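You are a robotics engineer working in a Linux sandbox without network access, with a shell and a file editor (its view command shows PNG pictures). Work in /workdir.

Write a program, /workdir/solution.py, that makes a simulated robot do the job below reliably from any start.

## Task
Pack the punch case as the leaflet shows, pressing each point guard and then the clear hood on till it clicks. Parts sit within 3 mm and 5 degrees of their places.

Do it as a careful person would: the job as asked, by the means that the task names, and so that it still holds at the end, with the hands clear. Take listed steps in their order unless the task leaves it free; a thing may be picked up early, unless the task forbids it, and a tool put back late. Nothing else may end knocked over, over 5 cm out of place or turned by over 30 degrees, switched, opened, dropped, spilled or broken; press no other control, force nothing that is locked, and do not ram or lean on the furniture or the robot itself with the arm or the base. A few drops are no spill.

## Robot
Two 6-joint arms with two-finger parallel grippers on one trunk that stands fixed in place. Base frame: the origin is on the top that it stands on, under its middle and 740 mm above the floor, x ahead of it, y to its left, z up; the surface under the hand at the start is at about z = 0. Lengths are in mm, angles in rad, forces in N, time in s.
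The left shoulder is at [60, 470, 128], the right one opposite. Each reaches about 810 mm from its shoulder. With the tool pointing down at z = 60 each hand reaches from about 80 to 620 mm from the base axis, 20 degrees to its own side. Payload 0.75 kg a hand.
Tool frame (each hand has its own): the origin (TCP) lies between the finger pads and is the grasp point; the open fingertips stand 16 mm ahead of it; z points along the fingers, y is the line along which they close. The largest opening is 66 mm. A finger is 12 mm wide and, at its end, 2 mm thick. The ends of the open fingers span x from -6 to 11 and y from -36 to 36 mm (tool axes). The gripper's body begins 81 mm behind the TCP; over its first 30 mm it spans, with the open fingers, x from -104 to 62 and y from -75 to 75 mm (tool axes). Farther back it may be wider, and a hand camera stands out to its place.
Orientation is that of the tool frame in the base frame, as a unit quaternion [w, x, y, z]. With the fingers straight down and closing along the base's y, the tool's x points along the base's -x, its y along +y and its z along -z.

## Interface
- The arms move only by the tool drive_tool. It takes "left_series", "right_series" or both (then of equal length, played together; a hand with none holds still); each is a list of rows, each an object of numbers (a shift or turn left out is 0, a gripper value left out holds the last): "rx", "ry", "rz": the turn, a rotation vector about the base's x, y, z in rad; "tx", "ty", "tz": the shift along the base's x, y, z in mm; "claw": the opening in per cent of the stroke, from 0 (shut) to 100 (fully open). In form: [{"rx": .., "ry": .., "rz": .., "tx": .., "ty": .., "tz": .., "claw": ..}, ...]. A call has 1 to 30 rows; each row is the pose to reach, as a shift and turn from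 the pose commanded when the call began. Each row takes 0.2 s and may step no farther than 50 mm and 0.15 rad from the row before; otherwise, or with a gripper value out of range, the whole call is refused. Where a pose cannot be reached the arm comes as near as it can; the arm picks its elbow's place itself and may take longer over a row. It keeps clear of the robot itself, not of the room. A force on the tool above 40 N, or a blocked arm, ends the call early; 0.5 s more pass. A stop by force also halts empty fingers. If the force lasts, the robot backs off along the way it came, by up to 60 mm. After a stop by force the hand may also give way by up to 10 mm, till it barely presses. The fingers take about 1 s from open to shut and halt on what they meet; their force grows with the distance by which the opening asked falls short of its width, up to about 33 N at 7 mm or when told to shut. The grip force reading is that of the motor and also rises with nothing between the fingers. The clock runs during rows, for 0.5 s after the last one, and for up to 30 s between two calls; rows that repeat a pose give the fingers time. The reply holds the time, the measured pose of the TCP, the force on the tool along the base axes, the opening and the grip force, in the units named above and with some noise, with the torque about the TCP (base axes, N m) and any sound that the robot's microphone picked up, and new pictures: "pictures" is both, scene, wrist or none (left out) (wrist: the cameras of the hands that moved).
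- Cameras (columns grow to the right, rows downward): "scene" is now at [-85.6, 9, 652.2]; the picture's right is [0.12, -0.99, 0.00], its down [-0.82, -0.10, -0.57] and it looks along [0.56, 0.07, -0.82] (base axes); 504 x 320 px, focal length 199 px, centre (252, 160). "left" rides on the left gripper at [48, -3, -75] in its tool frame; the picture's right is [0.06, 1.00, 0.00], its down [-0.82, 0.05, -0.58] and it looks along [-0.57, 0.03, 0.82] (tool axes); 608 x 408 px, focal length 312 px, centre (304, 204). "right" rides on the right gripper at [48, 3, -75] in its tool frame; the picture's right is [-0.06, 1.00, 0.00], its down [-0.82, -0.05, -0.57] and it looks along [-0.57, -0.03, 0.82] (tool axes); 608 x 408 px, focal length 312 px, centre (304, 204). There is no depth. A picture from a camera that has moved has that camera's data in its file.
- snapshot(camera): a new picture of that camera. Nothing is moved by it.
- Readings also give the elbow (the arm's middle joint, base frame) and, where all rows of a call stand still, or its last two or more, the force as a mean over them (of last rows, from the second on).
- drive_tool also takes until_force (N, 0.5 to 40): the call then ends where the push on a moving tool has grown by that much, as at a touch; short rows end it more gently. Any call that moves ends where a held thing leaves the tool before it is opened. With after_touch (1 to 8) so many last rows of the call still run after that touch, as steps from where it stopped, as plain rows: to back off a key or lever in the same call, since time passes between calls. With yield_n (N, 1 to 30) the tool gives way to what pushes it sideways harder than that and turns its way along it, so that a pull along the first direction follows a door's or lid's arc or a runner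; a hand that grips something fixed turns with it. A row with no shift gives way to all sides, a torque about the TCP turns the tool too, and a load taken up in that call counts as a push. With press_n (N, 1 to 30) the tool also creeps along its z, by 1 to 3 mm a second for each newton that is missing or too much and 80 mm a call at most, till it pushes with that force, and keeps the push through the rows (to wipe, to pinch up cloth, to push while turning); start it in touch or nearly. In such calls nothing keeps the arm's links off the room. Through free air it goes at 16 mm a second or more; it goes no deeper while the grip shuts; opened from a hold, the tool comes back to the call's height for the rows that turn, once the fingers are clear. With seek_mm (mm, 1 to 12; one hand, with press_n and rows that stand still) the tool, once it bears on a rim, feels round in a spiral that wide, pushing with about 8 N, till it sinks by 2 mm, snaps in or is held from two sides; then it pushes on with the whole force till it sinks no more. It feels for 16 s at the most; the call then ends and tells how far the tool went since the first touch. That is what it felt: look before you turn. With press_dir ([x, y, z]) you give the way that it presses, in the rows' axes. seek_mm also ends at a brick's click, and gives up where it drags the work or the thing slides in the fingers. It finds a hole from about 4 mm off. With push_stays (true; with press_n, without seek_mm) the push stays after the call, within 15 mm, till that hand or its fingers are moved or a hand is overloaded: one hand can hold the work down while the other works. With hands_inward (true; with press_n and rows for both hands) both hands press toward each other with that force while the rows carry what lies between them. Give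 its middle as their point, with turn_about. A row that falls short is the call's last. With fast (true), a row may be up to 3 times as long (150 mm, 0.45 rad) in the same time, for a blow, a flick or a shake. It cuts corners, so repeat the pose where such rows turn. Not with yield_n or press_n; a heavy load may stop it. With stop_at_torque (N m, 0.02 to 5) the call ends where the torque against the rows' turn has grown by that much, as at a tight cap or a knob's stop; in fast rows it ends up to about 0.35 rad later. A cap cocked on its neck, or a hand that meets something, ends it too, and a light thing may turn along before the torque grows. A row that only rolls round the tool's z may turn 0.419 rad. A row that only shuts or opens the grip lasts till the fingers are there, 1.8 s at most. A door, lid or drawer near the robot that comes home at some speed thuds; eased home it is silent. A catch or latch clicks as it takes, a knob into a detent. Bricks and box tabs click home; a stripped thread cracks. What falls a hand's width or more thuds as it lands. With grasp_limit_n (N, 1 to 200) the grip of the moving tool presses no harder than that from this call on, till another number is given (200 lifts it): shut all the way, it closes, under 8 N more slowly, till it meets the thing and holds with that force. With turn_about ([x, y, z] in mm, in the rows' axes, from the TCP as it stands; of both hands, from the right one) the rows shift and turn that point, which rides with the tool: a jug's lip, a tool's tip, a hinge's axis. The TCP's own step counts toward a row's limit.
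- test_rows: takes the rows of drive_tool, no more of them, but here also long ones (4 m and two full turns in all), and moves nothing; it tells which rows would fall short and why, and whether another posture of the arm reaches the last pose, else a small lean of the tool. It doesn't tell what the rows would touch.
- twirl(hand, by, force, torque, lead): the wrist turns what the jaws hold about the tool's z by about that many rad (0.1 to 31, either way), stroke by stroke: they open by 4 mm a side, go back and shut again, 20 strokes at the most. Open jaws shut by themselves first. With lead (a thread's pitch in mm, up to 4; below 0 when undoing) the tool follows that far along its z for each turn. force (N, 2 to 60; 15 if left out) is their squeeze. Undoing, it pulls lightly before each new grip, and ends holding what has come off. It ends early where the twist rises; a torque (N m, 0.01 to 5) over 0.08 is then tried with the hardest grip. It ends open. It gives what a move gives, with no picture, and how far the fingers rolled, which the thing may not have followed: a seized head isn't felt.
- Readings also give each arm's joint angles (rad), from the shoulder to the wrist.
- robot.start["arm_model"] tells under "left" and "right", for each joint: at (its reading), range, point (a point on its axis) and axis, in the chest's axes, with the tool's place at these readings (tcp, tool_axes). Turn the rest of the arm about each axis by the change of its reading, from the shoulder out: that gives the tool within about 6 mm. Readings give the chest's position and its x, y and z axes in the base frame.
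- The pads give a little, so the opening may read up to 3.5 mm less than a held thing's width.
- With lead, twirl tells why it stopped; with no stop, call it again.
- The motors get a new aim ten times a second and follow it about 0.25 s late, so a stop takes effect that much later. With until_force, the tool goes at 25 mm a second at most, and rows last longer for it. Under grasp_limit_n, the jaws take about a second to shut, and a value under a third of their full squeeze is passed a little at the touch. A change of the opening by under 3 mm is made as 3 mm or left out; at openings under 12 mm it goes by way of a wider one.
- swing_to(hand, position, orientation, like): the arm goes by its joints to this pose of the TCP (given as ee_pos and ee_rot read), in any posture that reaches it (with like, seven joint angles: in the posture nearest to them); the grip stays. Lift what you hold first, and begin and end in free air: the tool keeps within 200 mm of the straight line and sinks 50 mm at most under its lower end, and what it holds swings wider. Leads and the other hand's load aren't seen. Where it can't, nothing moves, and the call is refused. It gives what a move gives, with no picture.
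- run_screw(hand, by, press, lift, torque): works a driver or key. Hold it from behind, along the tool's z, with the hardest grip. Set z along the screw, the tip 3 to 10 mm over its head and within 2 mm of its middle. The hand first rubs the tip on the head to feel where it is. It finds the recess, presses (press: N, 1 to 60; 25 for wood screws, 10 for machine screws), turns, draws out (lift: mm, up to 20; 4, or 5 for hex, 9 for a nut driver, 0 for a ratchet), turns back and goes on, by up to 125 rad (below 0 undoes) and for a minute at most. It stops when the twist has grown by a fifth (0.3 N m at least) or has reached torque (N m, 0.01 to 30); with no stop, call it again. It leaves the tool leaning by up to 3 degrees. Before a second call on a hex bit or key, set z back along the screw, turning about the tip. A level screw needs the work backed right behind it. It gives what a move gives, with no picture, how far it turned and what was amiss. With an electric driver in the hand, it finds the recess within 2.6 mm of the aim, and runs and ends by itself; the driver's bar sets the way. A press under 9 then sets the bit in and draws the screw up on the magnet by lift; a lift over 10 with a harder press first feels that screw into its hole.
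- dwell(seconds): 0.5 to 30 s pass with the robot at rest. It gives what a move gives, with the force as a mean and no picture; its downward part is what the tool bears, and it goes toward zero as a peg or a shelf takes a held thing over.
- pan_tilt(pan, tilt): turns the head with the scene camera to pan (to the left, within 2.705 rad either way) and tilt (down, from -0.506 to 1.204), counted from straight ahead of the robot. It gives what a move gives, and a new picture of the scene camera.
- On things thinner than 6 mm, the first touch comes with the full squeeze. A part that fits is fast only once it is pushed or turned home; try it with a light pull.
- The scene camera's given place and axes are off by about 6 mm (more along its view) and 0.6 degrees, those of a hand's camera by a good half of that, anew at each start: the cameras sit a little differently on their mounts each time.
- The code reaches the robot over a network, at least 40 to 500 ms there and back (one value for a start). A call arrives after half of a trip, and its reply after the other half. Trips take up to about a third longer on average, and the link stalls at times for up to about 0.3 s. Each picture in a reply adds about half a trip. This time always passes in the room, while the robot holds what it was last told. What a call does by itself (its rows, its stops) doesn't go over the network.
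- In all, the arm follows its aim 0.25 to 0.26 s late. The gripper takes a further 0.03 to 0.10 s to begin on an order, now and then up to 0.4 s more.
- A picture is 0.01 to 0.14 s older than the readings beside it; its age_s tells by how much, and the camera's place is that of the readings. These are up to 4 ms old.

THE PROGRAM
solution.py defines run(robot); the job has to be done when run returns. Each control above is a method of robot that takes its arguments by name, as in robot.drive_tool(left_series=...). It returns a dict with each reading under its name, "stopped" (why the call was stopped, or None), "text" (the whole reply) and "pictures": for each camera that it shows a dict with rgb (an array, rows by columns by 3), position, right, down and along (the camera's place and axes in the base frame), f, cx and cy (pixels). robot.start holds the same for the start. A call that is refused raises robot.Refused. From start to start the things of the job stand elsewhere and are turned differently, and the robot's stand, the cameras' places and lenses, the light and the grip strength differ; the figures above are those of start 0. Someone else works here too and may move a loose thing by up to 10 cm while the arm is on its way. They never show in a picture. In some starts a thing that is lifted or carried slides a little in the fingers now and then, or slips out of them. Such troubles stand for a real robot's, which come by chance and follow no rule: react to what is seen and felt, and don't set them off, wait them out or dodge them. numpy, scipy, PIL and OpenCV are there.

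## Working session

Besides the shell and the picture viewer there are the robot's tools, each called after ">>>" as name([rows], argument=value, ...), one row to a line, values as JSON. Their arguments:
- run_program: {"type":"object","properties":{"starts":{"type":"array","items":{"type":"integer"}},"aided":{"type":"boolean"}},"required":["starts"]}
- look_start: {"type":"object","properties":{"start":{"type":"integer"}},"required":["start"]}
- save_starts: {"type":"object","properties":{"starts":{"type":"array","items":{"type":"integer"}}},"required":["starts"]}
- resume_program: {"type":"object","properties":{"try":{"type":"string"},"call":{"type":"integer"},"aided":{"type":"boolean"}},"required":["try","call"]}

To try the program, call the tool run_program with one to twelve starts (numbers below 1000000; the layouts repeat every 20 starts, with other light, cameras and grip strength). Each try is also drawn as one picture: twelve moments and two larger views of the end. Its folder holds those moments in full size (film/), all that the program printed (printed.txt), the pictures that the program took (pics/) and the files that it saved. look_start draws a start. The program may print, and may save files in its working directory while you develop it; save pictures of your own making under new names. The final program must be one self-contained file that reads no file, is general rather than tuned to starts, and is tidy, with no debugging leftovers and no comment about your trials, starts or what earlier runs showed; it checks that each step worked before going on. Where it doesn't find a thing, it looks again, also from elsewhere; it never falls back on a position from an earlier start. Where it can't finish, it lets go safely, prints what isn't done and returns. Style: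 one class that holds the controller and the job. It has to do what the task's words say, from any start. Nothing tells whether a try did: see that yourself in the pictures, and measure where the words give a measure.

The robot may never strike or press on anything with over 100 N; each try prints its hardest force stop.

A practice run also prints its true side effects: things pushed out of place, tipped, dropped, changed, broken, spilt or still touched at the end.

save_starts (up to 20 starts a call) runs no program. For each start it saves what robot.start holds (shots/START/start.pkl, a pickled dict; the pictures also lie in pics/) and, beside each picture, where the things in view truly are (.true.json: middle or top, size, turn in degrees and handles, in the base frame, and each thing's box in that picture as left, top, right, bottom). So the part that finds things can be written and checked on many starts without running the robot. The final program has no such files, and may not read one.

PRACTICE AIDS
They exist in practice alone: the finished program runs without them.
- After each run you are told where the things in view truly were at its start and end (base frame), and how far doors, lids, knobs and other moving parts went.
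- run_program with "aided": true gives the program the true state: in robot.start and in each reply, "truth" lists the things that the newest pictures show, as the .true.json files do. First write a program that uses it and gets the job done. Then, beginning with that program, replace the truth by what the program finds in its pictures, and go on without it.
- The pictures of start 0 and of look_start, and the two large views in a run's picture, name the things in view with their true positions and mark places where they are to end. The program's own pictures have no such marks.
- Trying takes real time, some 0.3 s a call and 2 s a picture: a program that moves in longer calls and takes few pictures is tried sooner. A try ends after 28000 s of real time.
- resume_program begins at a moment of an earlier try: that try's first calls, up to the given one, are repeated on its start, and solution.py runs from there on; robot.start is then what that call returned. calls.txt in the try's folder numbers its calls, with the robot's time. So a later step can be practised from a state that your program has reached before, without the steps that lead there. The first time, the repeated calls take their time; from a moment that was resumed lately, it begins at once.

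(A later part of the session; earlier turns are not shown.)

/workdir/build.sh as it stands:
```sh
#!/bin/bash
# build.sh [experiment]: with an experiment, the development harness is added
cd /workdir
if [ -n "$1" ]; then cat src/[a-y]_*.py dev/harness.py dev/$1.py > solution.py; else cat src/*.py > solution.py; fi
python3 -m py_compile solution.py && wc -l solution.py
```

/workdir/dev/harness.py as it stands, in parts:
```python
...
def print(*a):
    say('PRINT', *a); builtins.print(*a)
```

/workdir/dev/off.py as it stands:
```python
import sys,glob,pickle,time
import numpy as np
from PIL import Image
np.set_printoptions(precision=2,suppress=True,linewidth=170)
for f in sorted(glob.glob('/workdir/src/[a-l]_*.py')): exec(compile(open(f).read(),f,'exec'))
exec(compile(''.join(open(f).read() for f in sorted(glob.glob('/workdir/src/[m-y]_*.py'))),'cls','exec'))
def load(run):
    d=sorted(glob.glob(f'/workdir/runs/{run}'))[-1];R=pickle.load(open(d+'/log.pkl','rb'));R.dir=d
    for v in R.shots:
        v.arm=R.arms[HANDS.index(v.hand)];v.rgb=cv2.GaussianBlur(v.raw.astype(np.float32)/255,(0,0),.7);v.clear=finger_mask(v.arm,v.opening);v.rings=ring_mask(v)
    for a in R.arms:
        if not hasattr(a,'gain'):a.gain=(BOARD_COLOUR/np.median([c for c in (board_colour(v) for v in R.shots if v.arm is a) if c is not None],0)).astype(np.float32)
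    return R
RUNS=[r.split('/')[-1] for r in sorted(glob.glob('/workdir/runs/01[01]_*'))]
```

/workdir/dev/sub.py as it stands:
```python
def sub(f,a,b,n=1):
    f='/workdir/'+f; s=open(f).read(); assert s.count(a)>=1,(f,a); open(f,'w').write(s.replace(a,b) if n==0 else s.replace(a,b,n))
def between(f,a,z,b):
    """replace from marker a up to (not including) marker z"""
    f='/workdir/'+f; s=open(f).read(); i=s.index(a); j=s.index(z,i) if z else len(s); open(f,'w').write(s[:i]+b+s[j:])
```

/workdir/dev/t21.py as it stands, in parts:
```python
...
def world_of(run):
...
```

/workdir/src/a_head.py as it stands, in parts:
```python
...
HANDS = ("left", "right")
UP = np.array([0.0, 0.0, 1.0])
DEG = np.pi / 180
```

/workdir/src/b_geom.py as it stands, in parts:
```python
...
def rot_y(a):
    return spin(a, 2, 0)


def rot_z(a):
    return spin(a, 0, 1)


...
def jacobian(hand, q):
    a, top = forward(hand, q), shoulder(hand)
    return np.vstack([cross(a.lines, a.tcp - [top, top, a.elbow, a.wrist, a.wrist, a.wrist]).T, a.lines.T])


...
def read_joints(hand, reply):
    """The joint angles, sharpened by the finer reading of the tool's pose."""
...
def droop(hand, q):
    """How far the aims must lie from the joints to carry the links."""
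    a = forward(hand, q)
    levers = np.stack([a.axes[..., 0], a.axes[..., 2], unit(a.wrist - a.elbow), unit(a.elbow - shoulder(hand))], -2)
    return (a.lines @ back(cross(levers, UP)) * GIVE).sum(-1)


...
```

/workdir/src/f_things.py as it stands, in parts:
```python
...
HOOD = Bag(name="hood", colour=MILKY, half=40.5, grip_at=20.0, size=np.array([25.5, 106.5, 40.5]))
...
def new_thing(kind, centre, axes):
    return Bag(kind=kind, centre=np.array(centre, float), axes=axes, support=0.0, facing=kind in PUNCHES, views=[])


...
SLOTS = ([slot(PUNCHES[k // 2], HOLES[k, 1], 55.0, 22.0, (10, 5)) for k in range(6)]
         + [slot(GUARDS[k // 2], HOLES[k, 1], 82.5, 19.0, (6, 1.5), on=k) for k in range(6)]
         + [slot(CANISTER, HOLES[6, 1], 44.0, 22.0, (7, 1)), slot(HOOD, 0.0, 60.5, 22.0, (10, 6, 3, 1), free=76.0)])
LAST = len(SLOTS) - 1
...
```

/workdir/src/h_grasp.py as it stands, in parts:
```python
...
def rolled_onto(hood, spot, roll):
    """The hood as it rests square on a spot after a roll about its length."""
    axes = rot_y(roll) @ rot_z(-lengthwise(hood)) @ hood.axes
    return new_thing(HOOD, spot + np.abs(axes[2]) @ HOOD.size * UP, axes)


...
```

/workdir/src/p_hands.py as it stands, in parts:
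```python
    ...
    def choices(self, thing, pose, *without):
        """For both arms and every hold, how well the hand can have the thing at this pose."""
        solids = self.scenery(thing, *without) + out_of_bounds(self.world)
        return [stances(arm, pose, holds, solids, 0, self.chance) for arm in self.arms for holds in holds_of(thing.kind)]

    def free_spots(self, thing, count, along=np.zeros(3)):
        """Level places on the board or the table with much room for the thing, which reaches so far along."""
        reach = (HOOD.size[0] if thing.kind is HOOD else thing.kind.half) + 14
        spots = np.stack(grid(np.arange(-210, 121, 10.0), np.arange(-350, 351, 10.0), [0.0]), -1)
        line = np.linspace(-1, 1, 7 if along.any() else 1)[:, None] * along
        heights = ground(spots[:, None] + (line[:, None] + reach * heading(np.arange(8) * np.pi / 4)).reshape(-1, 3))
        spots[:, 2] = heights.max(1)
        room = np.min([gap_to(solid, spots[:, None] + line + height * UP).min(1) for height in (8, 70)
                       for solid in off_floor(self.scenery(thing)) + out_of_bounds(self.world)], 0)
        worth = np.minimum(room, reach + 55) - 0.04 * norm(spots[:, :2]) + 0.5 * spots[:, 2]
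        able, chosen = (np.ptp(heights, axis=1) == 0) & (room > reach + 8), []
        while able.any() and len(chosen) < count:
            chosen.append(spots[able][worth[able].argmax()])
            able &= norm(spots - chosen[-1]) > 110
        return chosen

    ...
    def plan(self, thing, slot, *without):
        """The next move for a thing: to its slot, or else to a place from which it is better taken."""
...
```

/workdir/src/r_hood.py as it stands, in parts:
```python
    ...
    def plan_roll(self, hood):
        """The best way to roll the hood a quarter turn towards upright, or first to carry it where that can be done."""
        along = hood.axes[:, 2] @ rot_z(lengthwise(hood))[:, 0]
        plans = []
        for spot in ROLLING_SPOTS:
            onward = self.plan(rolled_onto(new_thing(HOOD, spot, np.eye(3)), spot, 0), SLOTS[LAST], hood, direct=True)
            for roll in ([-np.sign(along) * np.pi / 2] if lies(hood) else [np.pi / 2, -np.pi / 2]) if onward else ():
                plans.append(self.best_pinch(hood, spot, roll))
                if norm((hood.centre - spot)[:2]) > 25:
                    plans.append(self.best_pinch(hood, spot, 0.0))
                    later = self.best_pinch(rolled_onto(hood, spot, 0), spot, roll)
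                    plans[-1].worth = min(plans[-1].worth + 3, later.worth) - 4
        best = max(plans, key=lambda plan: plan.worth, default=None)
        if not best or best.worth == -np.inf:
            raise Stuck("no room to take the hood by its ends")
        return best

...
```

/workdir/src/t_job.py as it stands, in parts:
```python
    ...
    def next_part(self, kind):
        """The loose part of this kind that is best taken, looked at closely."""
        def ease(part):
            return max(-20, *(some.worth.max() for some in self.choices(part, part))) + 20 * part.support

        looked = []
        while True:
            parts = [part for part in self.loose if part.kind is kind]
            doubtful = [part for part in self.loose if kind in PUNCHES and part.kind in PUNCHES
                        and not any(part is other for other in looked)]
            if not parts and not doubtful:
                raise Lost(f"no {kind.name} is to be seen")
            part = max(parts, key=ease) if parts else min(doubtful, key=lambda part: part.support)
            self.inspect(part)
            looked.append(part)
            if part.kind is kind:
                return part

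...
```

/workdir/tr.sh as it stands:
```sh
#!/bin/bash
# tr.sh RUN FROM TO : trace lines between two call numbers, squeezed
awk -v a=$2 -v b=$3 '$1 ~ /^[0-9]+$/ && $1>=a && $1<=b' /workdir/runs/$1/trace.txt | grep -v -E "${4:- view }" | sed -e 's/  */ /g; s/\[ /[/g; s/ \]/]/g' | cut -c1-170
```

```bash
cd /workdir/dev; python3 - <<'E'
from sub import *
sub('src/r_hood.py',"""            onward = self.plan(rolled_onto(new_thing(HOOD, spot, np.eye(3)), spot, 0), SLOTS[LAST], hood, direct=True)
""","""            onward = self.ease(hood, Bag(centre=spot + HOOD.half * UP, axes=np.eye(3))) > 10
""")
sub('src/p_hands.py',"""    def free_spots(self""","""    def ease(self, thing, pose):
        \"\"\"The worth of the best hold on a thing at this pose.\"\"\"
        return max(some.worth.max() for some in self.choices(thing, pose))

    def free_spots(self""")
sub('src/t_job.py',"""        def ease(part):
            return max(-20, *(some.worth.max() for some in self.choices(part, part))) + 20 * part.support

""","")
sub('src/t_job.py',"""            part = max(parts, key=ease) if parts else min(doubtful, key=lambda part: part.support)
""","""            part = (max(parts, key=lambda part: max(self.ease(part, part), -20) + 20 * part.support) if parts
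                    else min(doubtful, key=lambda part: part.support))
""")
E
grep -E "hood" ../truth.txt | awk '{print}' | head -0
cat > t49.py <<'E'
from t21 import *
import re
p,R=world_of('011_start14')
p.loose=[]; p.packed={k:new_thing(s.kind,s.centre,s.axes) for k,s in enumerate(SLOTS[:LAST])}
p.leaflet.centre[1]=0
for a in p.arms: a.fit=np.zeros(18)
p.world.axes=np.eye(3)
T={5:(290,10,412,34,94),6:(190,-40,323,178,93),7:(290,10,423,128,-98),9:(190,10,279,88,-92),11:(290,10,377,117,-91),14:(290,10,395,-46,-99),15:(340,10,462,-49,80),17:(290,-40,414,36,94),19:(340,-40,476,2,-91)}
for k,(fx,fy,x,y,yaw) in T.items():
  for flip in (0,1):
    p.world.origin=np.array([fx,fy,0.]); p.hood=h=new_thing(HOOD,[x-fx,y-fy,37.5],rot_z((yaw-90*np.sign(yaw))*DEG)@rot_y(np.pi/2*np.sign(yaw)*(1-2*flip)))
    out=''; t=time.time()
    for n in range(5):
        if p.hood.axes[2,2]>.9: break
        try: r=p.plan_roll(p.hood)
        except Stuck as e: out+=str(e); break
        out+=' | w%.0f %s roll %.0f L%.0f tip%.0f'%(r.worth,r.spot[:2].astype(int),*np.degrees([r.roll,r.lean,r.tip_over])); p.hood=rolled_onto(p.hood,r.spot,r.roll)
    print(k,flip,out,'%.0fs'%(time.time()-t),flush=True)
for fx,fy in ((190,10),(190,-40),(290,10),(340,10)):
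    p.world.origin=np.array([fx,fy,0.]); p.hood=new_thing(HOOD,[-85 if fx>200 else 82,0,52.5],rot_y(np.pi)); out=''
    for n in range(5):
        if p.hood.axes[2,2]>.9: break
        try: r=p.plan_roll(p.hood)
        except Stuck as e: out+=str(e); break
        out+=' | w%.0f %s roll %.0f L%.0f tip%.0f'%(r.worth,r.spot[:2].astype(int),*np.degrees([r.roll,r.lean,r.tip_over])); p.hood=rolled_onto(p.hood,r.spot,r.roll)
    print('down',fx,fy,out)
E
time python3 t49.py
```

```text
5 0  | w11 [-85   0] roll 0 L32 tip7 | w15 [-85   0] roll -90 L24 tip38 2s
5 1  | w11 [-85   0] roll 0 L32 tip7 | w15 [-85   0] roll 90 L24 tip-52 2s
6 0  | w4 [82  0] roll 0 L32 tip0 | w8 [82  0] roll -90 L24 tip38 3s
6 1  | w2 [82  0] roll 0 L32 tip0 | w7 [82 30] roll 90 L24 tip-45 2s
7 0  | w11 [-85   0] roll 0 L32 tip7 | w15 [-85   0] roll 90 L24 tip-52 2s
7 1  | w11 [-85   0] roll 0 L32 tip7 | w15 [-85   0] roll -90 L24 tip38 2s
9 0  | w2 [82  0] roll 0 L32 tip0 | w7 [82 30] roll 90 L24 tip-45 3s
9 1  | w10 [-85 -30] roll -90 L32 tip38 2s
11 0  | w11 [-85   0] roll 0 L32 tip7 | w15 [-85   0] roll 90 L24 tip-52 2s
11 1  | w11 [-85   0] roll 0 L32 tip7 | w15 [-85   0] roll -90 L24 tip38 2s
14 0  | w11 [-85   0] roll 0 L32 tip7 | w15 [-85   0] roll 90 L24 tip-52 2s
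14 1  | w11 [-85   0] roll 0 L32 tip7 | w15 [-85   0] roll -90 L24 tip38 2s
15 0  | w7 [-85   0] roll 0 L32 tip-7 | w14 [-85   0] roll -90 L24 tip38 2s
15 1  | w7 [-85   0] roll 0 L32 tip-7 | w15 [-85   0] roll 90 L24 tip-52 2s
17 0  | w11 [-85   0] roll 0 L32 tip7 | w15 [-85   0] roll -90 L24 tip38 2s
17 1  | w11 [-85   0] roll 0 L32 tip7 | w15 [-85   0] roll 90 L24 tip-52 2s
19 0  | w10 [-85  30] roll 0 L32 tip0 | w14 [-85  30] roll 90 L24 tip-59 2s
19 1  | w7 [-85   0] roll 0 L32 tip0 | w15 [-85  30] roll -90 L24 tip38 2s
down 190 10  | w10 [-85 -30] roll -90 L32 tip38 | w9 [-85 -30] roll -90 L32 tip31
down 190 -40  | w9 [82 30] roll 90 L24 tip-52 | w2 [82  0] roll 0 L32 tip0 | w7 [82 30] roll 90 L24 tip-45
down 290 10  | w13 [-85   0] roll 90 L24 tip-59 | w15 [-85   0] roll 90 L24 tip-52
down 340 10  | w13 [-85   0] roll 90 L24 tip-59 | w15 [-85   0] roll 90 L24 tip-52
real	0m53.857s
user	0m52.376s
sys	0m0.150s
```

```bash
cd /workdir; ./build.sh x_all
```

```text
2295 solution.py
```

>>> run_program(starts=[0,1,3,5,9,14])

```text
start 0: the program did not end by itself; ended at 2045 s after 543 calls; force stops 0; side effects: none; picture: runs/018_start0/film.png
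truly, at the start (base frame, mm): small order punch middle [264.0, 167.0, 48.0], turned -90.0 degrees; small order punch middle [316.0, 215.0, 48.0], turned -90.0 degrees; medium order punch middle [264.0, 263.0, 48.0], turned -90.0 degrees; medium order punch middle [316.0, 167.0, 48.0], turned -90.0 degrees; large order punch middle [407.0, 166.0, 47.0], turned 115.0 degrees; large order punch middle [393.0, 242.0, 47.0], turned -75.0 degrees; silica gel canister middle [463.0, -103.0, 20.0], turned -157.0 degrees; red point guard middle [154.0, -38.0, 7.0], turned 150.0 degrees; yellow point guard middle [162.0, -142.0, 8.0], turned -9.0 degrees; yellow point guard middle [398.0, -166.0, 20.0], turned -96.0 degrees; green point guard middle [324.0, -263.0, 24.0], turned -16.0 degrees; green point guard middle [328.0, -179.0, 24.0], turned 23.0 degrees; clear case hood middle [395.0, 10.0, 53.0], turned -90.0 degrees; case foot middle [290.0, 10.0, 27.0], turned -90.0 degrees; punch case board middle [310.0, 10.0, 11.0], turned -90.0 degrees; punch case leaflet middle [575.0, 10.0, 133.0], turned -90.0 degrees
truly, at the end (base frame, mm): small order punch middle [290.0, 98.0, 55.0], turned -119.0 degrees; small order punch middle [290.0, 69.0, 55.0], turned -70.0 degrees; medium order punch middle [290.0, 10.0, 55.0], turned -109.0 degrees; medium order punch middle [290.0, 40.0, 55.0], turned -103.0 degrees; large order punch middle [290.0, -18.0, 55.0], turned 93.0 degrees; large order punch middle [290.0, -48.0, 55.0], turned -120.0 degrees; red point guard middle [290.0, 98.0, 83.0], turned 173.0 degrees; red point guard middle [290.0, 69.0, 83.0], turned -108.0 degrees; yellow point guard middle [290.0, 10.0, 83.0], turned -94.0 degrees; yellow point guard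 middle [290.0, 40.0, 83.0], turned 169.0 degrees; green point guard middle [150.0, 8.0, 12.0], turned 156.0 degrees; green point guard middle [290.0, -18.0, 83.0], turned 10.0 degrees; clear case hood middle [395.0, 10.0, 53.0], turned -90.0 degrees; case foot middle [290.0, 11.0, 27.0], turned -90.0 degrees; punch case board middle [310.0, 10.0, 11.0], turned -90.0 degrees; punch case leaflet middle [575.0, 10.0, 133.0], turned -90.0 degrees
setback: the red guard is not where it was
setback: the green guard does not go in

start 1: the program ran to its end; ended at 1090 s after 286 calls; force stops 0; side effects: none; picture: runs/018_start1/film.png
truly, at the start (base frame, mm): small order punch middle [164.0, 167.0, 48.0], turned -90.0 degrees; small order punch middle [216.0, 215.0, 48.0], turned -90.0 degrees; medium order punch middle [164.0, 263.0, 48.0], turned -90.0 degrees; medium order punch middle [216.0, 167.0, 48.0], turned -90.0 degrees; large order punch middle [338.0, 183.0, 47.0], turned -39.0 degrees; large order punch middle [231.0, 292.0, 47.0], turned -93.0 degrees; silica gel canister middle [335.0, -147.0, 36.0], turned -65.0 degrees; red point guard middle [129.0, 138.0, 19.0], turned 15.0 degrees; red point guard middle [93.0, -342.0, 7.0], turned -101.0 degrees; yellow point guard middle [99.0, -210.0, 20.0], turned 152.0 degrees; yellow point guard middle [217.0, -164.0, 20.0], turned 17.0 degrees; green point guard middle [249.0, -272.0, 24.0], turned 18.0 degrees; green point guard middle [286.0, -125.0, 24.0], turned 107.0 degrees; clear case hood middle [295.0, 10.0, 53.0], turned -90.0 degrees; punch case leaflet middle [468.0, -7.0, 133.0], turned -90.0 degrees; case foot middle [190.0, 10.0, 27.0], turned -90.0 degrees
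truly, at the end (base frame, mm): small order punch middle [190.0, 69.0, 55.0], turned -103.0 degrees; medium order punch middle [190.0, 10.0, 55.0], turned -100.0 degrees; medium order punch middle [190.0, 40.0, 55.0], turned -101.0 degrees; large order punch middle [190.0, -19.0, 55.0], turned -66.0 degrees; large order punch middle [189.0, -47.0, 55.0], turned -127.0 degrees; silica gel canister middle [335.0, -147.0, 36.0], turned -65.0 degrees; red point guard middle [190.0, 98.0, 83.0], turned 158.0 degrees; red point guard middle [10.0, -259.0, 7.0], turned 90.0 degrees; yellow point guard middle [98.0, -212.0, 20.0], turned -123.0 degrees; yellow point guard middle [216.0, -163.0, 20.0], turned 106.0 degrees; green point guard middle [249.0, -272.0, 24.0], turned 18.0 degrees; green point guard middle [286.0, -125.0, 24.0], turned 107.0 degrees; clear case hood middle [295.0, 10.0, 53.0], turned -90.0 degrees; cloth middle [126.0, -670.0, 21.0], its own corners [[36.0, -755.0, 10.0], [36.0, -649.0, 7.0], [204.0, -665.0, 1.0], [138.0, -773.0, 6.0]], 23% lying open; case foot middle [190.0, 11.0, 27.0], turned -90.0 degrees; punch case board middle [210.0, 10.0, 11.0], turned -90.0 degrees
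setback: the red guard is not where it was
setback: the arm falls short
setback: the arm falls short
setback: the arm falls short
setback: the arm falls short
setback: the arm falls short
setback: the arm falls short
the left arm stays where it is: no way there
not done: red guard, yellow guard, yellow guard, green guard, green guard, canister, hood

start 3: the simulator could not run this start; take another

start 5: the program did not end by itself; ended at 3726 s after 918 calls; force stops 6, the hardest at 40 N; side effects: none; picture: runs/018_start5/film.png
truly, at the start (base frame, mm): small order punch middle [264.0, 167.0, 48.0], turned -90.0 degrees; small order punch middle [316.0, 215.0, 48.0], turned -90.0 degrees; medium order punch middle [264.0, 263.0, 48.0], turned -90.0 degrees; medium order punch middle [316.0, 167.0, 48.0], turned -90.0 degrees; large order punch middle [264.0, 215.0, 48.0], turned -90.0 degrees; large order punch middle [272.0, 345.0, 10.0], turned 178.0 degrees; silica gel canister middle [463.0, -195.0, 20.0], turned 23.0 degrees; yellow point guard middle [154.0, -39.0, 8.0], turned -37.0 degrees; yellow point guard middle [323.0, -184.0, 20.0], turned 164.0 degrees; green point guard middle [337.0, -298.0, 10.0], turned 174.0 degrees; green point guard middle [280.0, -212.0, 24.0], turned -17.0 degrees; clear case hood middle [412.0, 34.0, 38.0], turned 94.0 degrees; case foot middle [290.0, 10.0, 27.0], turned -90.0 degrees; punch case board middle [310.0, 10.0, 11.0], turned -90.0 degrees; punch case leaflet middle [575.0, 10.0, 133.0], turned -90.0 degrees
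truly, at the end (base frame, mm): small order punch middle [290.0, 68.0, 55.0], turned -72.0 degrees; medium order punch middle [290.0, 39.0, 55.0], turned -95.0 degrees; silica gel canister middle [289.0, -77.0, 44.0], turned 121.0 degrees; red point guard middle [290.0, 68.0, 83.0], turned 99.0 degrees; red point guard middle [290.0, 97.0, 83.0], turned 155.0 degrees; yellow point guard middle [290.0, 10.0, 83.0], turned -90.0 degrees; green point guard middle [289.0, -48.0, 83.0], turned -24.0 degrees; green point guard middle [290.0, -19.0, 83.0], turned -1.0 degrees; clear case hood middle [411.0, 27.0, 38.0], turned 96.0 degrees; cloth middle [226.0, -670.0, 21.0], its own corners [[136.0, -755.0, 10.0], [136.0, -649.0, 7.0], [304.0, -665.0, 1.0], [238.0, -773.0, 6.0]], 23% lying open
setback: cannot tell how the green guard lies
setback: the canister is not where it was
setback: stopped in row 11 (right hand): the force on the tool passed its limit at 40 N (the readings are from after the stop); the commanded pose is now the measured one
setback: stopped in row 9 (left hand): the force on the tool passed its limit at 40 N (the readings are from after the stop); the commanded pose is now the measured one
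setback: stopped in row 8 (left hand): the force on the tool passed its limit at 40 N (the readings are from after the stop); the commanded pose is now the measured one
setback: stopped in row 10 (left hand): the force on the tool passed its limit at 40 N (the readings are from after the stop); the commanded pose is now the measured one
setback: stopped in row 12 (right hand): the force on the tool passed its limit at 40 N (the readings are from after the stop); the commanded pose is now the measured one
setback: stopped in row 11 (right hand): the force on the tool passed its limit at 40 N (the readings are from after the stop); the commanded pose is now the measured one

start 9: the program ran to its end; ended at 4757 s after 1090 calls; force stops 7, the hardest at 49 N; side effects: none; picture: runs/018_start9/film.png
truly, at the start (base frame, mm): small order punch middle [164.0, 167.0, 48.0], turned -90.0 degrees; small order punch middle [216.0, 215.0, 48.0], turned -90.0 degrees; medium order punch middle [164.0, 263.0, 48.0], turned -90.0 degrees; medium order punch middle [216.0, 167.0, 48.0], turned -90.0 degrees; large order punch middle [164.0, 215.0, 48.0], turned -90.0 degrees; large order punch middle [223.0, 292.0, 47.0], turned 135.0 degrees; silica gel canister middle [192.0, -202.0, 36.0], turned -122.0 degrees; red point guard middle [108.0, -155.0, 19.0], turned 75.0 degrees; red point guard middle [84.0, 38.0, 19.0], turned 85.0 degrees; yellow point guard middle [136.0, -19.0, 20.0], turned 7.0 degrees; yellow point guard middle [370.0, -125.0, 13.0], turned 23.0 degrees; green point guard middle [158.0, -148.0, 24.0], turned -15.0 degrees; green point guard middle [254.0, -125.0, 24.0], turned 70.0 degrees; clear case hood middle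 [279.0, 88.0, 38.0], turned -92.0 degrees; punch case leaflet middle [475.0, 10.0, 133.0], turned -90.0 degrees; case foot middle [190.0, 10.0, 27.0], turned -90.0 degrees
truly, at the end (base frame, mm): small order punch middle [190.0, 97.0, 55.0], turned -61.0 degrees; medium order punch middle [190.0, 10.0, 55.0], turned -84.0 degrees; medium order punch middle [190.0, 39.0, 55.0], turned 16.0 degrees; large order punch middle [190.0, -48.0, 55.0], turned -104.0 degrees; large order punch middle [190.0, -19.0, 55.0], turned 111.0 degrees; silica gel canister middle [190.0, -77.0, 44.0], turned -103.0 degrees; red point guard middle [190.0, 97.0, 83.0], turned -72.0 degrees; red point guard middle [190.0, 68.0, 83.0], turned 79.0 degrees; yellow point guard middle [190.0, 39.0, 83.0], turned -66.0 degrees; yellow point guard middle [190.0, 10.0, 83.0], turned 120.0 degrees; green point guard middle [190.0, -19.0, 83.0], turned -19.0 degrees; green point guard middle [190.0, -48.0, 83.0], turned 89.0 degrees; clear case hood middle [289.0, 114.0, 38.0], turned -93.0 degrees; cloth middle [126.0, -670.0, 21.0], its own corners [[36.0, -755.0, 10.0], [36.0, -649.0, 7.0], [204.0, -665.0, 1.0], [138.0, -773.0, 6.0]], 23% lying open
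setback: the yellow guard is not where it was
setback: the hand is held off its place
while freeing the right hand: no place to put the yellow guard down
while freeing the right hand: no place to put the yellow guard down
setback: stopped in row 9 (left hand): the force on the tool passed its limit at 44 N (the readings are from after the stop); the commanded pose is now the measured one
setback: stopped in row 10 (right hand): the force on the tool passed its limit at 48 N (the readings are from after the stop); the commanded pose is now the measured one
setback: the yellow guard is not where it was
setback: stopped in row 8 (right hand): the force on the tool passed its limit at 40 N (the readings are from after the stop); the commanded pose is now the measured one
setback: the hood is not where it was
setback: stopped in row 7 (right hand): the force on the tool passed its limit at 40 N (the readings are from after the stop); the commanded pose is now the measured one
setback: the hood is not where it was
setback: stopped in row 10 (left hand): the force on the tool passed its limit at 47 N (the readings are from after the stop); the commanded pose is now the measured one
setback: stopped in row 8 (right hand): the force on the tool passed its limit at 40 N (the readings are from after the stop); the commanded pose is now the measured one
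setback: stopped in row 10 (left hand): the force on the tool passed its limit at 49 N (the readings are from after the stop); the commanded pose is now the measured one
not done: hood

start 14: the program ran to its end; ended at 3756 s after 883 calls; force stops 4, the hardest at 40 N; side effects: none; picture: runs/018_start14/film.png
truly, at the start (base frame, mm): small order punch middle [264.0, 167.0, 48.0], turned -90.0 degrees; small order punch middle [316.0, 215.0, 48.0], turned -90.0 degrees; medium order punch middle [264.0, 263.0, 48.0], turned -90.0 degrees; medium order punch middle [316.0, 167.0, 48.0], turned -90.0 degrees; large order punch middle [382.0, 164.0, 47.0], turned -118.0 degrees; large order punch middle [365.0, 342.0, 10.0], turned 2.0 degrees; silica gel canister middle [281.0, -136.0, 36.0], turned 113.0 degrees; red point guard middle [153.0, -253.0, 7.0], turned -179.0 degrees; red point guard middle [216.0, -48.0, 19.0], turned -164.0 degrees; yellow point guard middle [193.0, -93.0, 20.0], turned -140.0 degrees; yellow point guard middle [433.0, -195.0, 20.0], turned 134.0 degrees; green point guard middle [249.0, -248.0, 24.0], turned 89.0 degrees; green point guard middle [328.0, -184.0, 24.0], turned -118.0 degrees; clear case hood middle [395.0, -46.0, 38.0], turned -99.0 degrees; case foot middle [290.0, 10.0, 27.0], turned -90.0 degrees; punch case board middle [310.0, 10.0, 11.0], turned -90.0 degrees
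truly, at the end (base frame, mm): small order punch middle [290.0, 68.0, 55.0], turned -119.0 degrees; small order punch middle [290.0, 97.0, 55.0], turned -73.0 degrees; medium order punch middle [290.0, 10.0, 55.0], turned -108.0 degrees; medium order punch middle [290.0, 39.0, 55.0], turned -99.0 degrees; large order punch middle [290.0, -19.0, 55.0], turned -139.0 degrees; large order punch middle [290.0, -48.0, 55.0], turned 110.0 degrees; silica gel canister middle [291.0, -77.0, 44.0], turned 136.0 degrees; red point guard middle [290.0, 68.0, 83.0], turned -55.0 degrees; red point guard middle [290.0, 97.0, 83.0], turned 139.0 degrees; yellow point guard middle [290.0, 39.0, 83.0], turned -92.0 degrees; yellow point guard middle [290.0, 10.0, 83.0], turned -82.0 degrees; green point guard middle [290.0, -48.0, 83.0], turned 111.0 degrees; green point guard middle [290.0, -19.0, 83.0], turned -104.0 degrees; clear case hood middle [407.0, -11.0, 38.0], turned -101.0 degrees; case foot middle [290.0, 10.0, 27.0], turned -90.0 degrees; punch case board middle [310.0, 10.0, 11.0], turned -90.0 degrees
setback: the large punch is not where it was
setback: the yellow guard is not where it was
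setback: stopped in row 12 (right hand): the force on the tool passed its limit at 40 N (the readings are from after the stop); the commanded pose is now the measured one
setback: stopped in row 12 (left hand): the force on the tool passed its limit at 40 N (the readings are from after the stop); the commanded pose is now the measured one
setback: stopped in row 11 (left hand): the force on the tool passed its limit at 40 N (the readings are from after the stop); the commanded pose is now the measured one
setback: the hood is not to be seen
setback: stopped in row 11 (left hand): the force on the tool passed its limit at 40 N (the readings are from after the stop); the commanded pose is now the measured one
setback: row 1 steps farther than a row can; nothing moved
setback: row 1 steps farther than a row can; nothing moved
the left arm stays where it is: row 1 steps farther than a row can; nothing moved
not done: hood
```

```bash
cd /workdir; for s in 0 1 5 9 14; do echo "## $s"; ls runs/018_start$s; tail -3 runs/018_start$s/printed.txt | cut -c1-200; grep -E "SETBACK|real|Trace" runs/018_start$s/trace.txt | cut -c1-220; tail -2 runs/018_start$s/trace.txt | cut -c1-200; done; ls runs/018_start3
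```

```text
## 0
calls.txt
film
film.png
pics
printed.txt
solution.py
trace.txt
setback: the red guard is not where it was
setback: the green guard does not go in
240 SETBACK <run_path>.Lost: the red guard is not where it was ['fill', 'next_part', 'inspect']
461 SETBACK <run_path>.Stuck: the green guard does not go in ['fill', 'insert']
543 IN 10 True [ 0.46  0.2  -0.15] tilt 0.1 sup 0.79/59
543 === slot 11
## 1
calls.txt
film
film.png
log.pkl
pics
printed.txt
solution.py
trace.txt
setback: the arm falls short
the left arm stays where it is: no way there
not done: red guard, yellow guard, yellow guard, green guard, green guard, canister, hood
264 SETBACK <run_path>.Lost: the red guard is not where it was ['fill', 'next_part', 'inspect']
269 SETBACK <run_path>.Stuck: the arm falls short ['take_stock', 'survey', 'look_from', 'travel', 'follow']
272 SETBACK <run_path>.Stuck: the arm falls short ['take_stock', 'survey', 'look_from', 'travel', 'follow']
275 SETBACK <run_path>.Stuck: the arm falls short ['take_stock', 'survey', 'look_from', 'travel', 'follow']
278 SETBACK <run_path>.Stuck: the arm falls short ['take_stock', 'survey', 'look_from', 'travel', 'follow']
281 SETBACK <run_path>.Stuck: the arm falls short ['take_stock', 'survey', 'look_from', 'travel', 'follow']
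284 SETBACK <run_path>.Stuck: the arm falls short ['take_stock', 'survey', 'look_from', 'travel', 'follow']
286 real 676 cpu 154
286 PRINT not done: red guard, yellow guard, yellow guard, green guard, green guard, canister, hood
286 real 676 cpu 154
## 5
calls.txt
film
film.png
pics
printed.txt
solution.py
trace.txt
setback: stopped in row 10 (left hand): the force on the tool passed its limit at 40 N (the readings are from after the stop); the commanded pose is now the measured one
setback: stopped in row 12 (right hand): the force on the tool passed its limit at 40 N (the readings are from after the stop); the commanded pose is now the measured one
setback: stopped in row 11 (right hand): the force on the tool passed its limit at 40 N (the readings are from after the stop); the commanded pose is now the measured one
475 SETBACK <run_path>.Stuck: cannot tell how the green guard lies ['fill', 'next_part', 'inspect']
579 SETBACK <run_path>.Lost: the canister is not where it was ['fill', 'next_part', 'inspect']
657 SETBACK <run_path>.Stuck: stopped in row 11 (right hand): the force on the tool passed its limit at 40 N (the readings are from after the stop); the commanded pose is now the measured one ['fill', 'upright_hood', 'ro
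702 SETBACK <run_path>.Stuck: stopped in row 9 (left hand): the force on the tool passed its limit at 40 N (the readings are from after the stop); the commanded pose is now the measured one ['fill', 'upright_hood', 'roll
748 SETBACK <run_path>.Stuck: stopped in row 8 (left hand): the force on the tool passed its limit at 40 N (the readings are from after the stop); the commanded pose is now the measured one ['fill', 'upright_hood', 'roll
792 SETBACK <run_path>.Stuck: stopped in row 10 (left hand): the force on the tool passed its limit at 40 N (the readings are from after the stop); the commanded pose is now the measured one ['fill', 'upright_hood', 'rol
841 SETBACK <run_path>.Stuck: stopped in row 12 (right hand): the force on the tool passed its limit at 40 N (the readings are from after the stop); the commanded pose is now the measured one ['fill', 'upright_hood', 'ro
887 SETBACK <run_path>.Stuck: stopped in row 11 (right hand): the force on the tool passed its limit at 40 N (the readings are from after the stop); the commanded pose is now the measured one ['fill', 'upright_hood', 'ro
917 view 312 right True (22, 22) off 0.01 deg [-0.01 -0.05  0.03]
918 IN 13 False [1.74 0.22 0.7 ] tilt 2.4 sup 0.29/516
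## 9
calls.txt
film
film.png
log.pkl
pics
printed.txt
solution.py
trace.txt
setback: stopped in row 8 (right hand): the force on the tool passed its limit at 40 N (the readings are from after the stop); the commanded pose is now the measured one
setback: stopped in row 10 (left hand): the force on the tool passed its limit at 49 N (the readings are from after the stop); the commanded pose is now the measured one
not done: hood
358 SETBACK <run_path>.Lost: the yellow guard is not where it was ['fill', 'next_part', 'inspect']
466 SETBACK <run_path>.Stuck: the hand is held off its place ['fill', 'insert', 'settle']
518 SETBACK <run_path>.Stuck: stopped in row 9 (left hand): the force on the tool passed its limit at 44 N (the readings are from after the stop); the commanded pose is now the measured one ['fill', 'make_room', 'upright
573 SETBACK <run_path>.Stuck: stopped in row 10 (right hand): the force on the tool passed its limit at 48 N (the readings are from after the stop); the commanded pose is now the measured one ['fill', 'make_room', 'uprig
631 SETBACK <run_path>.Lost: the yellow guard is not where it was ['fill', 'next_part', 'inspect']
836 SETBACK <run_path>.Stuck: stopped in row 8 (right hand): the force on the tool passed its limit at 40 N (the readings are from after the stop); the commanded pose is now the measured one ['fill', 'upright_hood', 'rol
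874 SETBACK <run_path>.Lost: the hood is not where it was ['fill', 'upright_hood', 'inspect_hood']
914 SETBACK <run_path>.Stuck: stopped in row 7 (right hand): the force on the tool passed its limit at 40 N (the readings are from after the stop); the commanded pose is now the measured one ['fill', 'upright_hood', 'rol
954 SETBACK <run_path>.Lost: the hood is not where it was ['fill', 'upright_hood', 'inspect_hood']
993 SETBACK <run_path>.Stuck: stopped in row 10 (left hand): the force on the tool passed its limit at 47 N (the readings are from after the stop); the commanded pose is now the measured one ['fill', 'upright_hood', 'rol
1035 SETBACK <run_path>.Stuck: stopped in row 8 (right hand): the force on the tool passed its limit at 40 N (the readings are from after the stop); the commanded pose is now the measured one ['fill', 'upright_hood', 'ro
1080 SETBACK <run_path>.Stuck: stopped in row 10 (left hand): the force on the tool passed its limit at 49 N (the readings are from after the stop); the commanded pose is now the measured one ['fill', 'upright_hood', 'ro
1090 real 3752 cpu 723
1090 PRINT not done: hood
1090 real 3752 cpu 723
## 14
calls.txt
film
film.png
log.pkl
pics
printed.txt
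solution.py
trace.txt
setback: row 1 steps farther than a row can; nothing moved
the left arm stays where it is: row 1 steps farther than a row can; nothing moved
not done: hood
222 SETBACK <run_path>.Lost: the large punch is not where it was ['fill', 'next_part', 'inspect']
475 SETBACK <run_path>.Lost: the yellow guard is not where it was ['fill', 'next_part', 'inspect']
671 SETBACK <run_path>.Stuck: stopped in row 12 (right hand): the force on the tool passed its limit at 40 N (the readings are from after the stop); the commanded pose is now the measured one ['fill', 'upright_hood', 'ro
715 SETBACK <run_path>.Stuck: stopped in row 12 (left hand): the force on the tool passed its limit at 40 N (the readings are from after the stop); the commanded pose is now the measured one ['fill', 'upright_hood', 'rol
760 SETBACK <run_path>.Stuck: stopped in row 11 (left hand): the force on the tool passed its limit at 40 N (the readings are from after the stop); the commanded pose is now the measured one ['fill', 'upright_hood', 'rol
792 SETBACK <run_path>.Lost: the hood is not to be seen ['fill', 'upright_hood', 'inspect_hood']
826 SETBACK <run_path>.Stuck: stopped in row 11 (left hand): the force on the tool passed its limit at 40 N (the readings are from after the stop); the commanded pose is now the measured one ['fill', 'upright_hood', 'rol
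874 SETBACK Refused: row 1 steps farther than a row can; nothing moved ['fill', 'upright_hood', 'roll_hood', 'both', 'drive', 'call', 'call', '_answer']
877 SETBACK Refused: row 1 steps farther than a row can; nothing moved ['take_stock', 'survey', 'look_from', 'travel', 'follow', 'drive', 'call', 'call', '_answer']
880 real 3170 cpu 551
880 PRINT not done: hood
880 real 3170 cpu 551
pics
printed.txt
solution.py
trace.txt
```

```bash
cd /workdir; free -m; ./tr.sh 018_start14 645 673 " view |stock"; ./tr.sh 018_start14 865 876 " view |stock"; cat dev/lg.py
```

```text
               total        used        free      shared  buff/cache   available
Mem:            3984         379        3429          13         403        3604
Swap:              0           0           0
651 settle 1.51 [0.53 -0.03 -1.09]
652 lower 12.1 foot [-0.14 -87.33 36.96] tilt 0.6 F [3.1, 5.5, 1.4]
654 sunk [0.22 0.16 1.92] tilt 0.1 [-4.4, -6.5, -1.6]
656 grip 33.2 -> 33.4 0.1
659 IN 12 True [0.3 -0.1 -0.29] tilt 0.1 sup 0.79/28
659 === slot 13
663 hood [105.53 -55.09 36.78] [0.99 -0.16 0.] yaw -9.2 sup 0.59
663 closed True
663 ROLL w11 [-85. 0. 12.] [0. 32. 7.]
667 settle 0.93 [1.39 -0. 0.51]
669 settle 0.69 [-1.02 0.2 -0.24]
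670 both (0, 0) [105.44 -55.36 36.63 -0.16 0.] [124.37 50.86 38.94] [87.8 -163.19 40.58] gap 217.2 [11.8, -7.1, -0.6] [-2.9, -4.9, -1.0]
671 STOPPED stopped in row 12 (right hand): the force on the tool passed its limit at 40 N (the readings are from after the stop); the commanded pose is now the measured 
671 PRINT setback: stopped in row 12 (right hand): the force on the tool passed its limit at 40 N (the readings are from after the stop); the commanded pose is now the me
671 SETBACK <run_path>.Stuck: stopped in row 12 (right hand): the force on the tool passed its limit at 40 N (the readings are from after the stop); the commanded pose is
672 grip 35.1 -> 35.0 0.0
867 settle 0.64 [-0.96 -0.11 -0.75]
869 settle 0.39 [-0.38 0.43 0.52]
870 both (0, 0) [115.34 -25.46 36.51 -0.18 0.] [136.23 80.84 39.48] [97.11 -132.68 39.82] gap 217.1 [9.7, -5.6, 0.2] [-4.7, -5.6, -2.2]
871 both (0, 9.0) [115.34 -25.46 36.51 -0.18 0.] [143.06 83.82 42.17] [90.86 -127.31 38.93] gap 217.5 [16.9, 35.3, 1.4] [-6.3, -32.1, 3.1]
872 both (9.0, 9.0) [115.34 -25.46 152. -0.18 0.] [135.17 83.03 156.8] [83.76 -122.57 148.57] gap 212.1 [0.4, -0.5, -2.0] [-0.5, 0.6, -4.7]
874 both (9.0, 9.0) [-85. 0. 152. 0. 0.] [-48.77 144.73 151.72] [-87.83 -116.88 150.7] gap 264.5 [-0.6, 2.1, -3.8] [4.7, 5.0, 2.8]
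874 PRINT setback: row 1 steps farther than a row can; nothing moved
874 SETBACK Refused: row 1 steps farther than a row can; nothing moved ['fill', 'upright_hood', 'roll_hood', 'both', 'drive', 'call', 'call', '_answer']
875 grip 35.2 -> 35.3 0.0
876 grip 35.2 -> 35.3 0.1
from off import *
# lg.py RUN HAND FROM TO
R=pickle.load(open(f'/workdir/runs/{sys.argv[1]}/log.pkl','rb')); h=sys.argv[2]; i=HANDS.index(h); arm=R.arms[i]
for n in range(int(sys.argv[3]),min(int(sys.argv[4])+1,len(R.log))):
    e=R.log[n][2]
    if h+'_ee_pos' not in e: continue
    q=read_joints(h,e); a=e.get('_aims')
    print(n,R.log[n][0][:5],'q',q,'aim-q',(1000*(a[i]-q)).round().astype(int) if a else '','tcp',true_arm(arm,q).tcp.round(1),'F',e[h+'_ft_force'],e[h+'_opening'])
    for l in e['text'].split('\n'):
        if l and not l.startswith(('left','right','clock','chest','head','picture','truth')): print('    ',l[:150])
```

```bash
cd /workdir/dev; python3 lg.py 018_start14 left 869 874; python3 lg.py 018_start14 right 869 874; python3 lg.py 018_start14 left 670 671; python3 lg.py 018_start14 right 670 671
```

```text
869 drive q [ 0.65  0.53  1.45  0.43  1.01 -1.28] aim-q [  1 -22  -4   3  -3  -2] tcp [137.5  93.4  55.5] F [-1.1, 0.2, -1.3] 24.2
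     stops so far: 4, the hardest at 40 N
870 drive q [ 0.66  0.54  1.44  0.42  1.   -1.26] aim-q [  4 -25  -3   8  -1  -1] tcp [137.4  87.9  53.3] F [9.7, -5.6, 0.2] 24.2
     stops so far: 4, the hardest at 40 N
871 drive q [ 0.63  0.54  1.45  0.48  0.99 -1.29] aim-q [124 -24 -20  82  -3  20] tcp [144.3  91.6  55.6] F [16.9, 35.3, 1.4] 24.1
     stops so far: 4, the hardest at 40 N
872 drive q [ 0.63  0.43  1.24  0.45  1.3  -1.17] aim-q [126 -17 -35  71 -20  50] tcp [137.   90.9 170.1] F [0.4, -0.5, -2.0] 24.2
     stops so far: 4, the hardest at 40 N
873 drive q [ 0.87 -0.14  2.    0.31  0.96 -0.76] aim-q  tcp [-30.1 145.8 165.6] F [10.7, -11.6, 2.1] 24.2
     stops so far: 4, the hardest at 40 N
874 drive q [ 0.92 -0.19  2.06  0.27  0.94 -0.68] aim-q [194  35 -76  26 -55 107] tcp [-49.1 152.  165.5] F [-0.6, 2.1, -3.8] 24.2
     stops so far: 4, the hardest at 40 N
869 drive q [ 0.69  0.32  1.81  0.39  0.75 -1.03] aim-q [ -1 -17  -4   4  -1  -1] tcp [  94.4 -144.7   53.8] F [0.0, -1.1, 1.7] 24.2
     stops so far: 4, the hardest at 40 N
870 drive q [ 0.7   0.33  1.79  0.37  0.76 -1.01] aim-q [  3 -17  -4  10  -7  -5] tcp [  95.9 -139.7   53.6] F [-4.7, -5.6, -2.2] 24.2
     stops so far: 4, the hardest at 40 N
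871 drive q [ 0.7   0.33  1.8   0.42  0.75 -1.02] aim-q [ 53 -20 -26  54 -28  11] tcp [  89.9 -134.7   52.6] F [-6.3, -32.1, 3.1] 24.2
     stops so far: 4, the hardest at 40 N
872 drive q [ 0.71  0.2   1.6   0.36  1.08 -0.89] aim-q [ 50 -23 -36  40 -33  28] tcp [  83.3 -130.1  162.1] F [-0.5, 0.6, -4.7] 24.2
     stops so far: 4, the hardest at 40 N
873 drive q [ 1.03 -0.09  1.95  0.28  0.96 -0.71] aim-q  tcp [ -72.5 -125.2  164.2] F [9.2, 10.9, 1.4] 24.2
     stops so far: 4, the hardest at 40 N
874 drive q [ 1.07 -0.11  1.98  0.27  0.95 -0.68] aim-q [ 58  13 -62  25 -36  39] tcp [ -87.4 -124.2  164.4] F [4.7, 5.0, 2.8] 24.2
     stops so far: 4, the hardest at 40 N
670 drive q [ 0.66  0.61  1.38  0.61  1.06 -1.29] aim-q [  2 -28  -5  10  -1  -5] tcp [127.3  59.5  51.6] F [11.8, -7.1, -0.6] 24.1
671 drive q [ 0.62  0.61  1.39  0.67  1.05 -1.32] aim-q [0 0 0 0 0 0] tcp [135.2  65.6  54.1] F [-0.5, -0.5, -1.1] 24.1
     stops so far: 1, the hardest at 40 N
     stopped in row 12 (right hand): the force on the tool passed its limit at 40 N (the readings are from after the stop); the commanded pose is now the m
670 drive q [ 0.56  0.28  1.93  0.71  0.79 -1.37] aim-q [  5 -15 -12   7   3  -1] tcp [  87.8 -172.3   53.2] F [-2.9, -4.9, -1.0] 24.1
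671 drive q [ 0.57  0.29  1.92  0.75  0.79 -1.37] aim-q [0 0 0 0 0 0] tcp [  84.2 -165.3   52. ] F [-2.2, -2.2, 0.0] 24.1
     stops so far: 1, the hardest at 40 N
     stopped in row 12 (right hand): the force on the tool passed its limit at 40 N (the readings are from after the stop); the commanded pose is now the m
```

```bash
cd /workdir/dev; cat > t50.py <<'E'
from off import *
R=pickle.load(open(f'/workdir/runs/018_start14/log.pkl','rb'))
print(R.log[871][2]['text']); print(R.log[872][2]['text'][-400:])
for n in (870,871,872):
  e=R.log[n][2]
  for i,h in enumerate(HANDS):
    q=read_joints(h,e); J=jacobian(h,q); w=np.r_[e[h+'_ft_force'],np.array(e[h+'_moment'])*1000]
    print(n,h,'tau',-(J.T@w)/1000,'lag',(1000*(e['_aims'][i]-q-droop(h,q)-R.arms[i].sag)).round(),e[h+'_moment'])
E
python3 t50.py; grep -n -E "^(870|871|872)" ../runs/018_start14/calls.txt | cut -c1-400; grep -E "  tip" ../runs/018_start14/trace.txt | sed -e 's/  */ /g' | head -24
```

```text
clock: 3652.5
left_ee_pos: [434.1, 101.7, 53.6]
left_ee_rot: [0.144, 0.726, 0.651, -0.172]
left_ft_force: [16.9, 35.3, 1.4]
left_moment: [0.78, -0.1, -0.64]
left_opening: 24.1
left_grasp_force: 0.0
left_joint angles: [0.63, 0.538, 0.0, 1.452, 0.482, 0.986, -1.285]
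left_elbow: [224.9, 349.1, 355.0]
right_ee_pos: [380.0, -126.3, 49.9]
right_ee_rot: [0.151, -0.65, 0.732, 0.14]
right_ft_force: [-6.3, -32.1, 3.1]
right_moment: [-0.51, -0.21, 0.21]
right_opening: 24.2
right_grasp_force: 0.1
right_joint angles: [0.702, 0.333, 0.0, 1.798, 0.422, 0.75, -1.025]
right_elbow: [178.1, -370.2, 392.0]
left joints allow a turn about the tool's z of: [1.745, -4.189]
right joints allow a turn about the tool's z of: [4.014, -1.92]
chest position: [0.1, 0.0, 128.1]
chest axes: [[1.0, 0.0, 0.0], [0.0, 1.0, 0.0], [0.0, 0.0, 1.0]]
head pan, tilt: [-0.002, 1.051]
stops so far: 4, the hardest at 40 N
1
right_joint angles: [0.707, 0.202, 0.0, 1.599, 0.356, 1.079, -0.89]
right_elbow: [150.0, -393.2, 410.0]
left joints allow a turn about the tool's z of: [1.745, -4.189]
right joints allow a turn about the tool's z of: [3.84, -2.094]
chest position: [0.1, 0.0, 128.1]
chest axes: [[1.0, 0.0, 0.0], [0.0, 1.0, 0.0], [0.0, 0.0, 1.0]]
head pan, tilt: [-0.002, 1.051]
stops so far: 4, the hardest at 40 N
870 left tau [ 1.44  0.68  3.16 -0.07  1.92  0.  ] lag [ 3. -2.  2.  6.  2. -1.] [0.14, 0.24, -0.11]
870 right tau [ 0.36 -1.27 -2.83  0.39 -1.04 -0.04] lag [-29.  24.  31.  19.  -5. -37.] [0.19, -0.25, -0.13]
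871 left tau [18.79 -0.18 -2.09  6.7   0.15  0.57] lag [123.  -1. -15.  80.  -0.  20.] [0.78, -0.1, -0.64]
871 right tau [ 7.9  -0.72 -7.94  3.71 -3.52  0.3 ] lag [ 22.  21.   9.  63. -26. -21.] [-0.51, -0.21, 0.21]
872 left tau [-0.15 -1.29 -0.78  0.19 -0.2   0.01] lag [125.   5. -29.  68. -17.  51.] [0.18, 0.16, -0.11]
872 right tau [-0.28 -1.92 -1.36  0.25  0.05  0.04] lag [ 19.  17.  -0.  48. -31.  -4.] [0.08, -0.28, -0.08]
870:870 3639.7 s drive_tool
871:871 3652.5 s drive_tool
872:872 3666.8 s drive_tool
323 tip [ 0.57 87.4 95.01] [1.1, -2.0, 5.2] lag [ 3. 13. 5. -1. 3. 6.]
324 tip [ 0.31 87.65 94.61] [5.7, -8.5, 12.0] lag [ 3. 21. 10. -1. 2. 0.]
325 tip [-0.01 88. 93.89] [2.5, -3.0, 12.4] lag [ 2. 29. 14. 2. 2. -1.]
326 tip [-0.63 88.12 94.82] [-1.3, 1.8, -3.2] lag [ 1. -4. -2. -1. -1. -1.]
401 tip [ 1.6 57.76 94.83] [0.1, 0.7, 2.2] lag [ 1. 10. 11. 2. -1. 0.]
402 tip [ 1.5 57.99 94.62] [5.7, -9.0, 13.3] lag [ 1. 20. 16. 3. -1. -1.]
403 tip [ 0.88 58.54 94.55] [-1.0, 3.3, 10.6] lag [ 1. 29. 21. 3. -4. -1.]
404 tip [ 0.36 58.53 93.68] [-0.5, 1.4, 13.8] lag [ 1. 37. 26. 1. -4. -0.]
405 tip [ 1.15 58.5 95.94] [-1.2, 0.6, -1.8] lag [ 1. -6. 6. -0. -8. -1.]
442 tip [ 0.66 28.89 94.71] [5.1, -7.8, 7.9] lag [-0. 13. 7. 2. 2. 0.]
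443 tip [ 0.23 29.98 94.46] [-2.1, 2.2, 7.0] lag [ 1. 25. 7. -0. 4. 2.]
444 tip [-0.04 30.05 93.61] [6.1, -12.6, 18.0] lag [ 1. 35. 9. 0. 7. 2.]
445 tip [-0.22 30.46 94.16] [1.5, -2.9, -1.1] lag [ 1. -0. -10. -0. 5. 2.]
536 tip [-0.44 0.52 94.89] [4.9, -9.2, 10.3] lag [ 0. 15. 7. 2. 3. 0.]
537 tip [-0.86 1.22 94.71] [-2.0, 2.3, 8.8] lag [ 1. 25. 13. 1. 2. 0.]
538 tip [-0.85 1.32 93.7 ] [7.4, -13.6, 20.1] lag [ 1. 36. 14. 2. 10. -0.]
539 tip [-0.75 1.07 95.08] [-2.6, 4.7, -1.9] lag [ 1. -1. -4. -0. 1. -0.]
575 tip [ 0.87 -30.52 95.19] [-0.5, -1.7, 3.6] lag [ 2. 15. 6. -0. 1. 0.]
576 tip [ 0.23 -31.54 94.77] [-1.9, -3.9, 7.5] lag [ 2. 24. 12. 1. -1. -0.]
577 tip [ 0.33 -31.9 93.85] [2.8, 3.1, 14.6] lag [ 2. 34. 14. 2. 4. 0.]
578 tip [ 0.28 -31.3 94.45] [-4.4, -9.4, -5.4] lag [ 1. -2. -5. -0. -1. -0.]
623 tip [ -0.07 -57.82 94.83] [2.4, 6.1, 7.1] lag [ 0. 16. 1. 0. 6. -0.]
624 tip [ 0.04 -58.09 94.75] [1.4, 0.7, 9.0] lag [-0. 25. 8. 3. 4. -0.]
625 tip [ -0.38 -58.64 94.61] [1.8, 1.4, 14.1] lag [-0. 38. 7. 3. 7. -0.]
```

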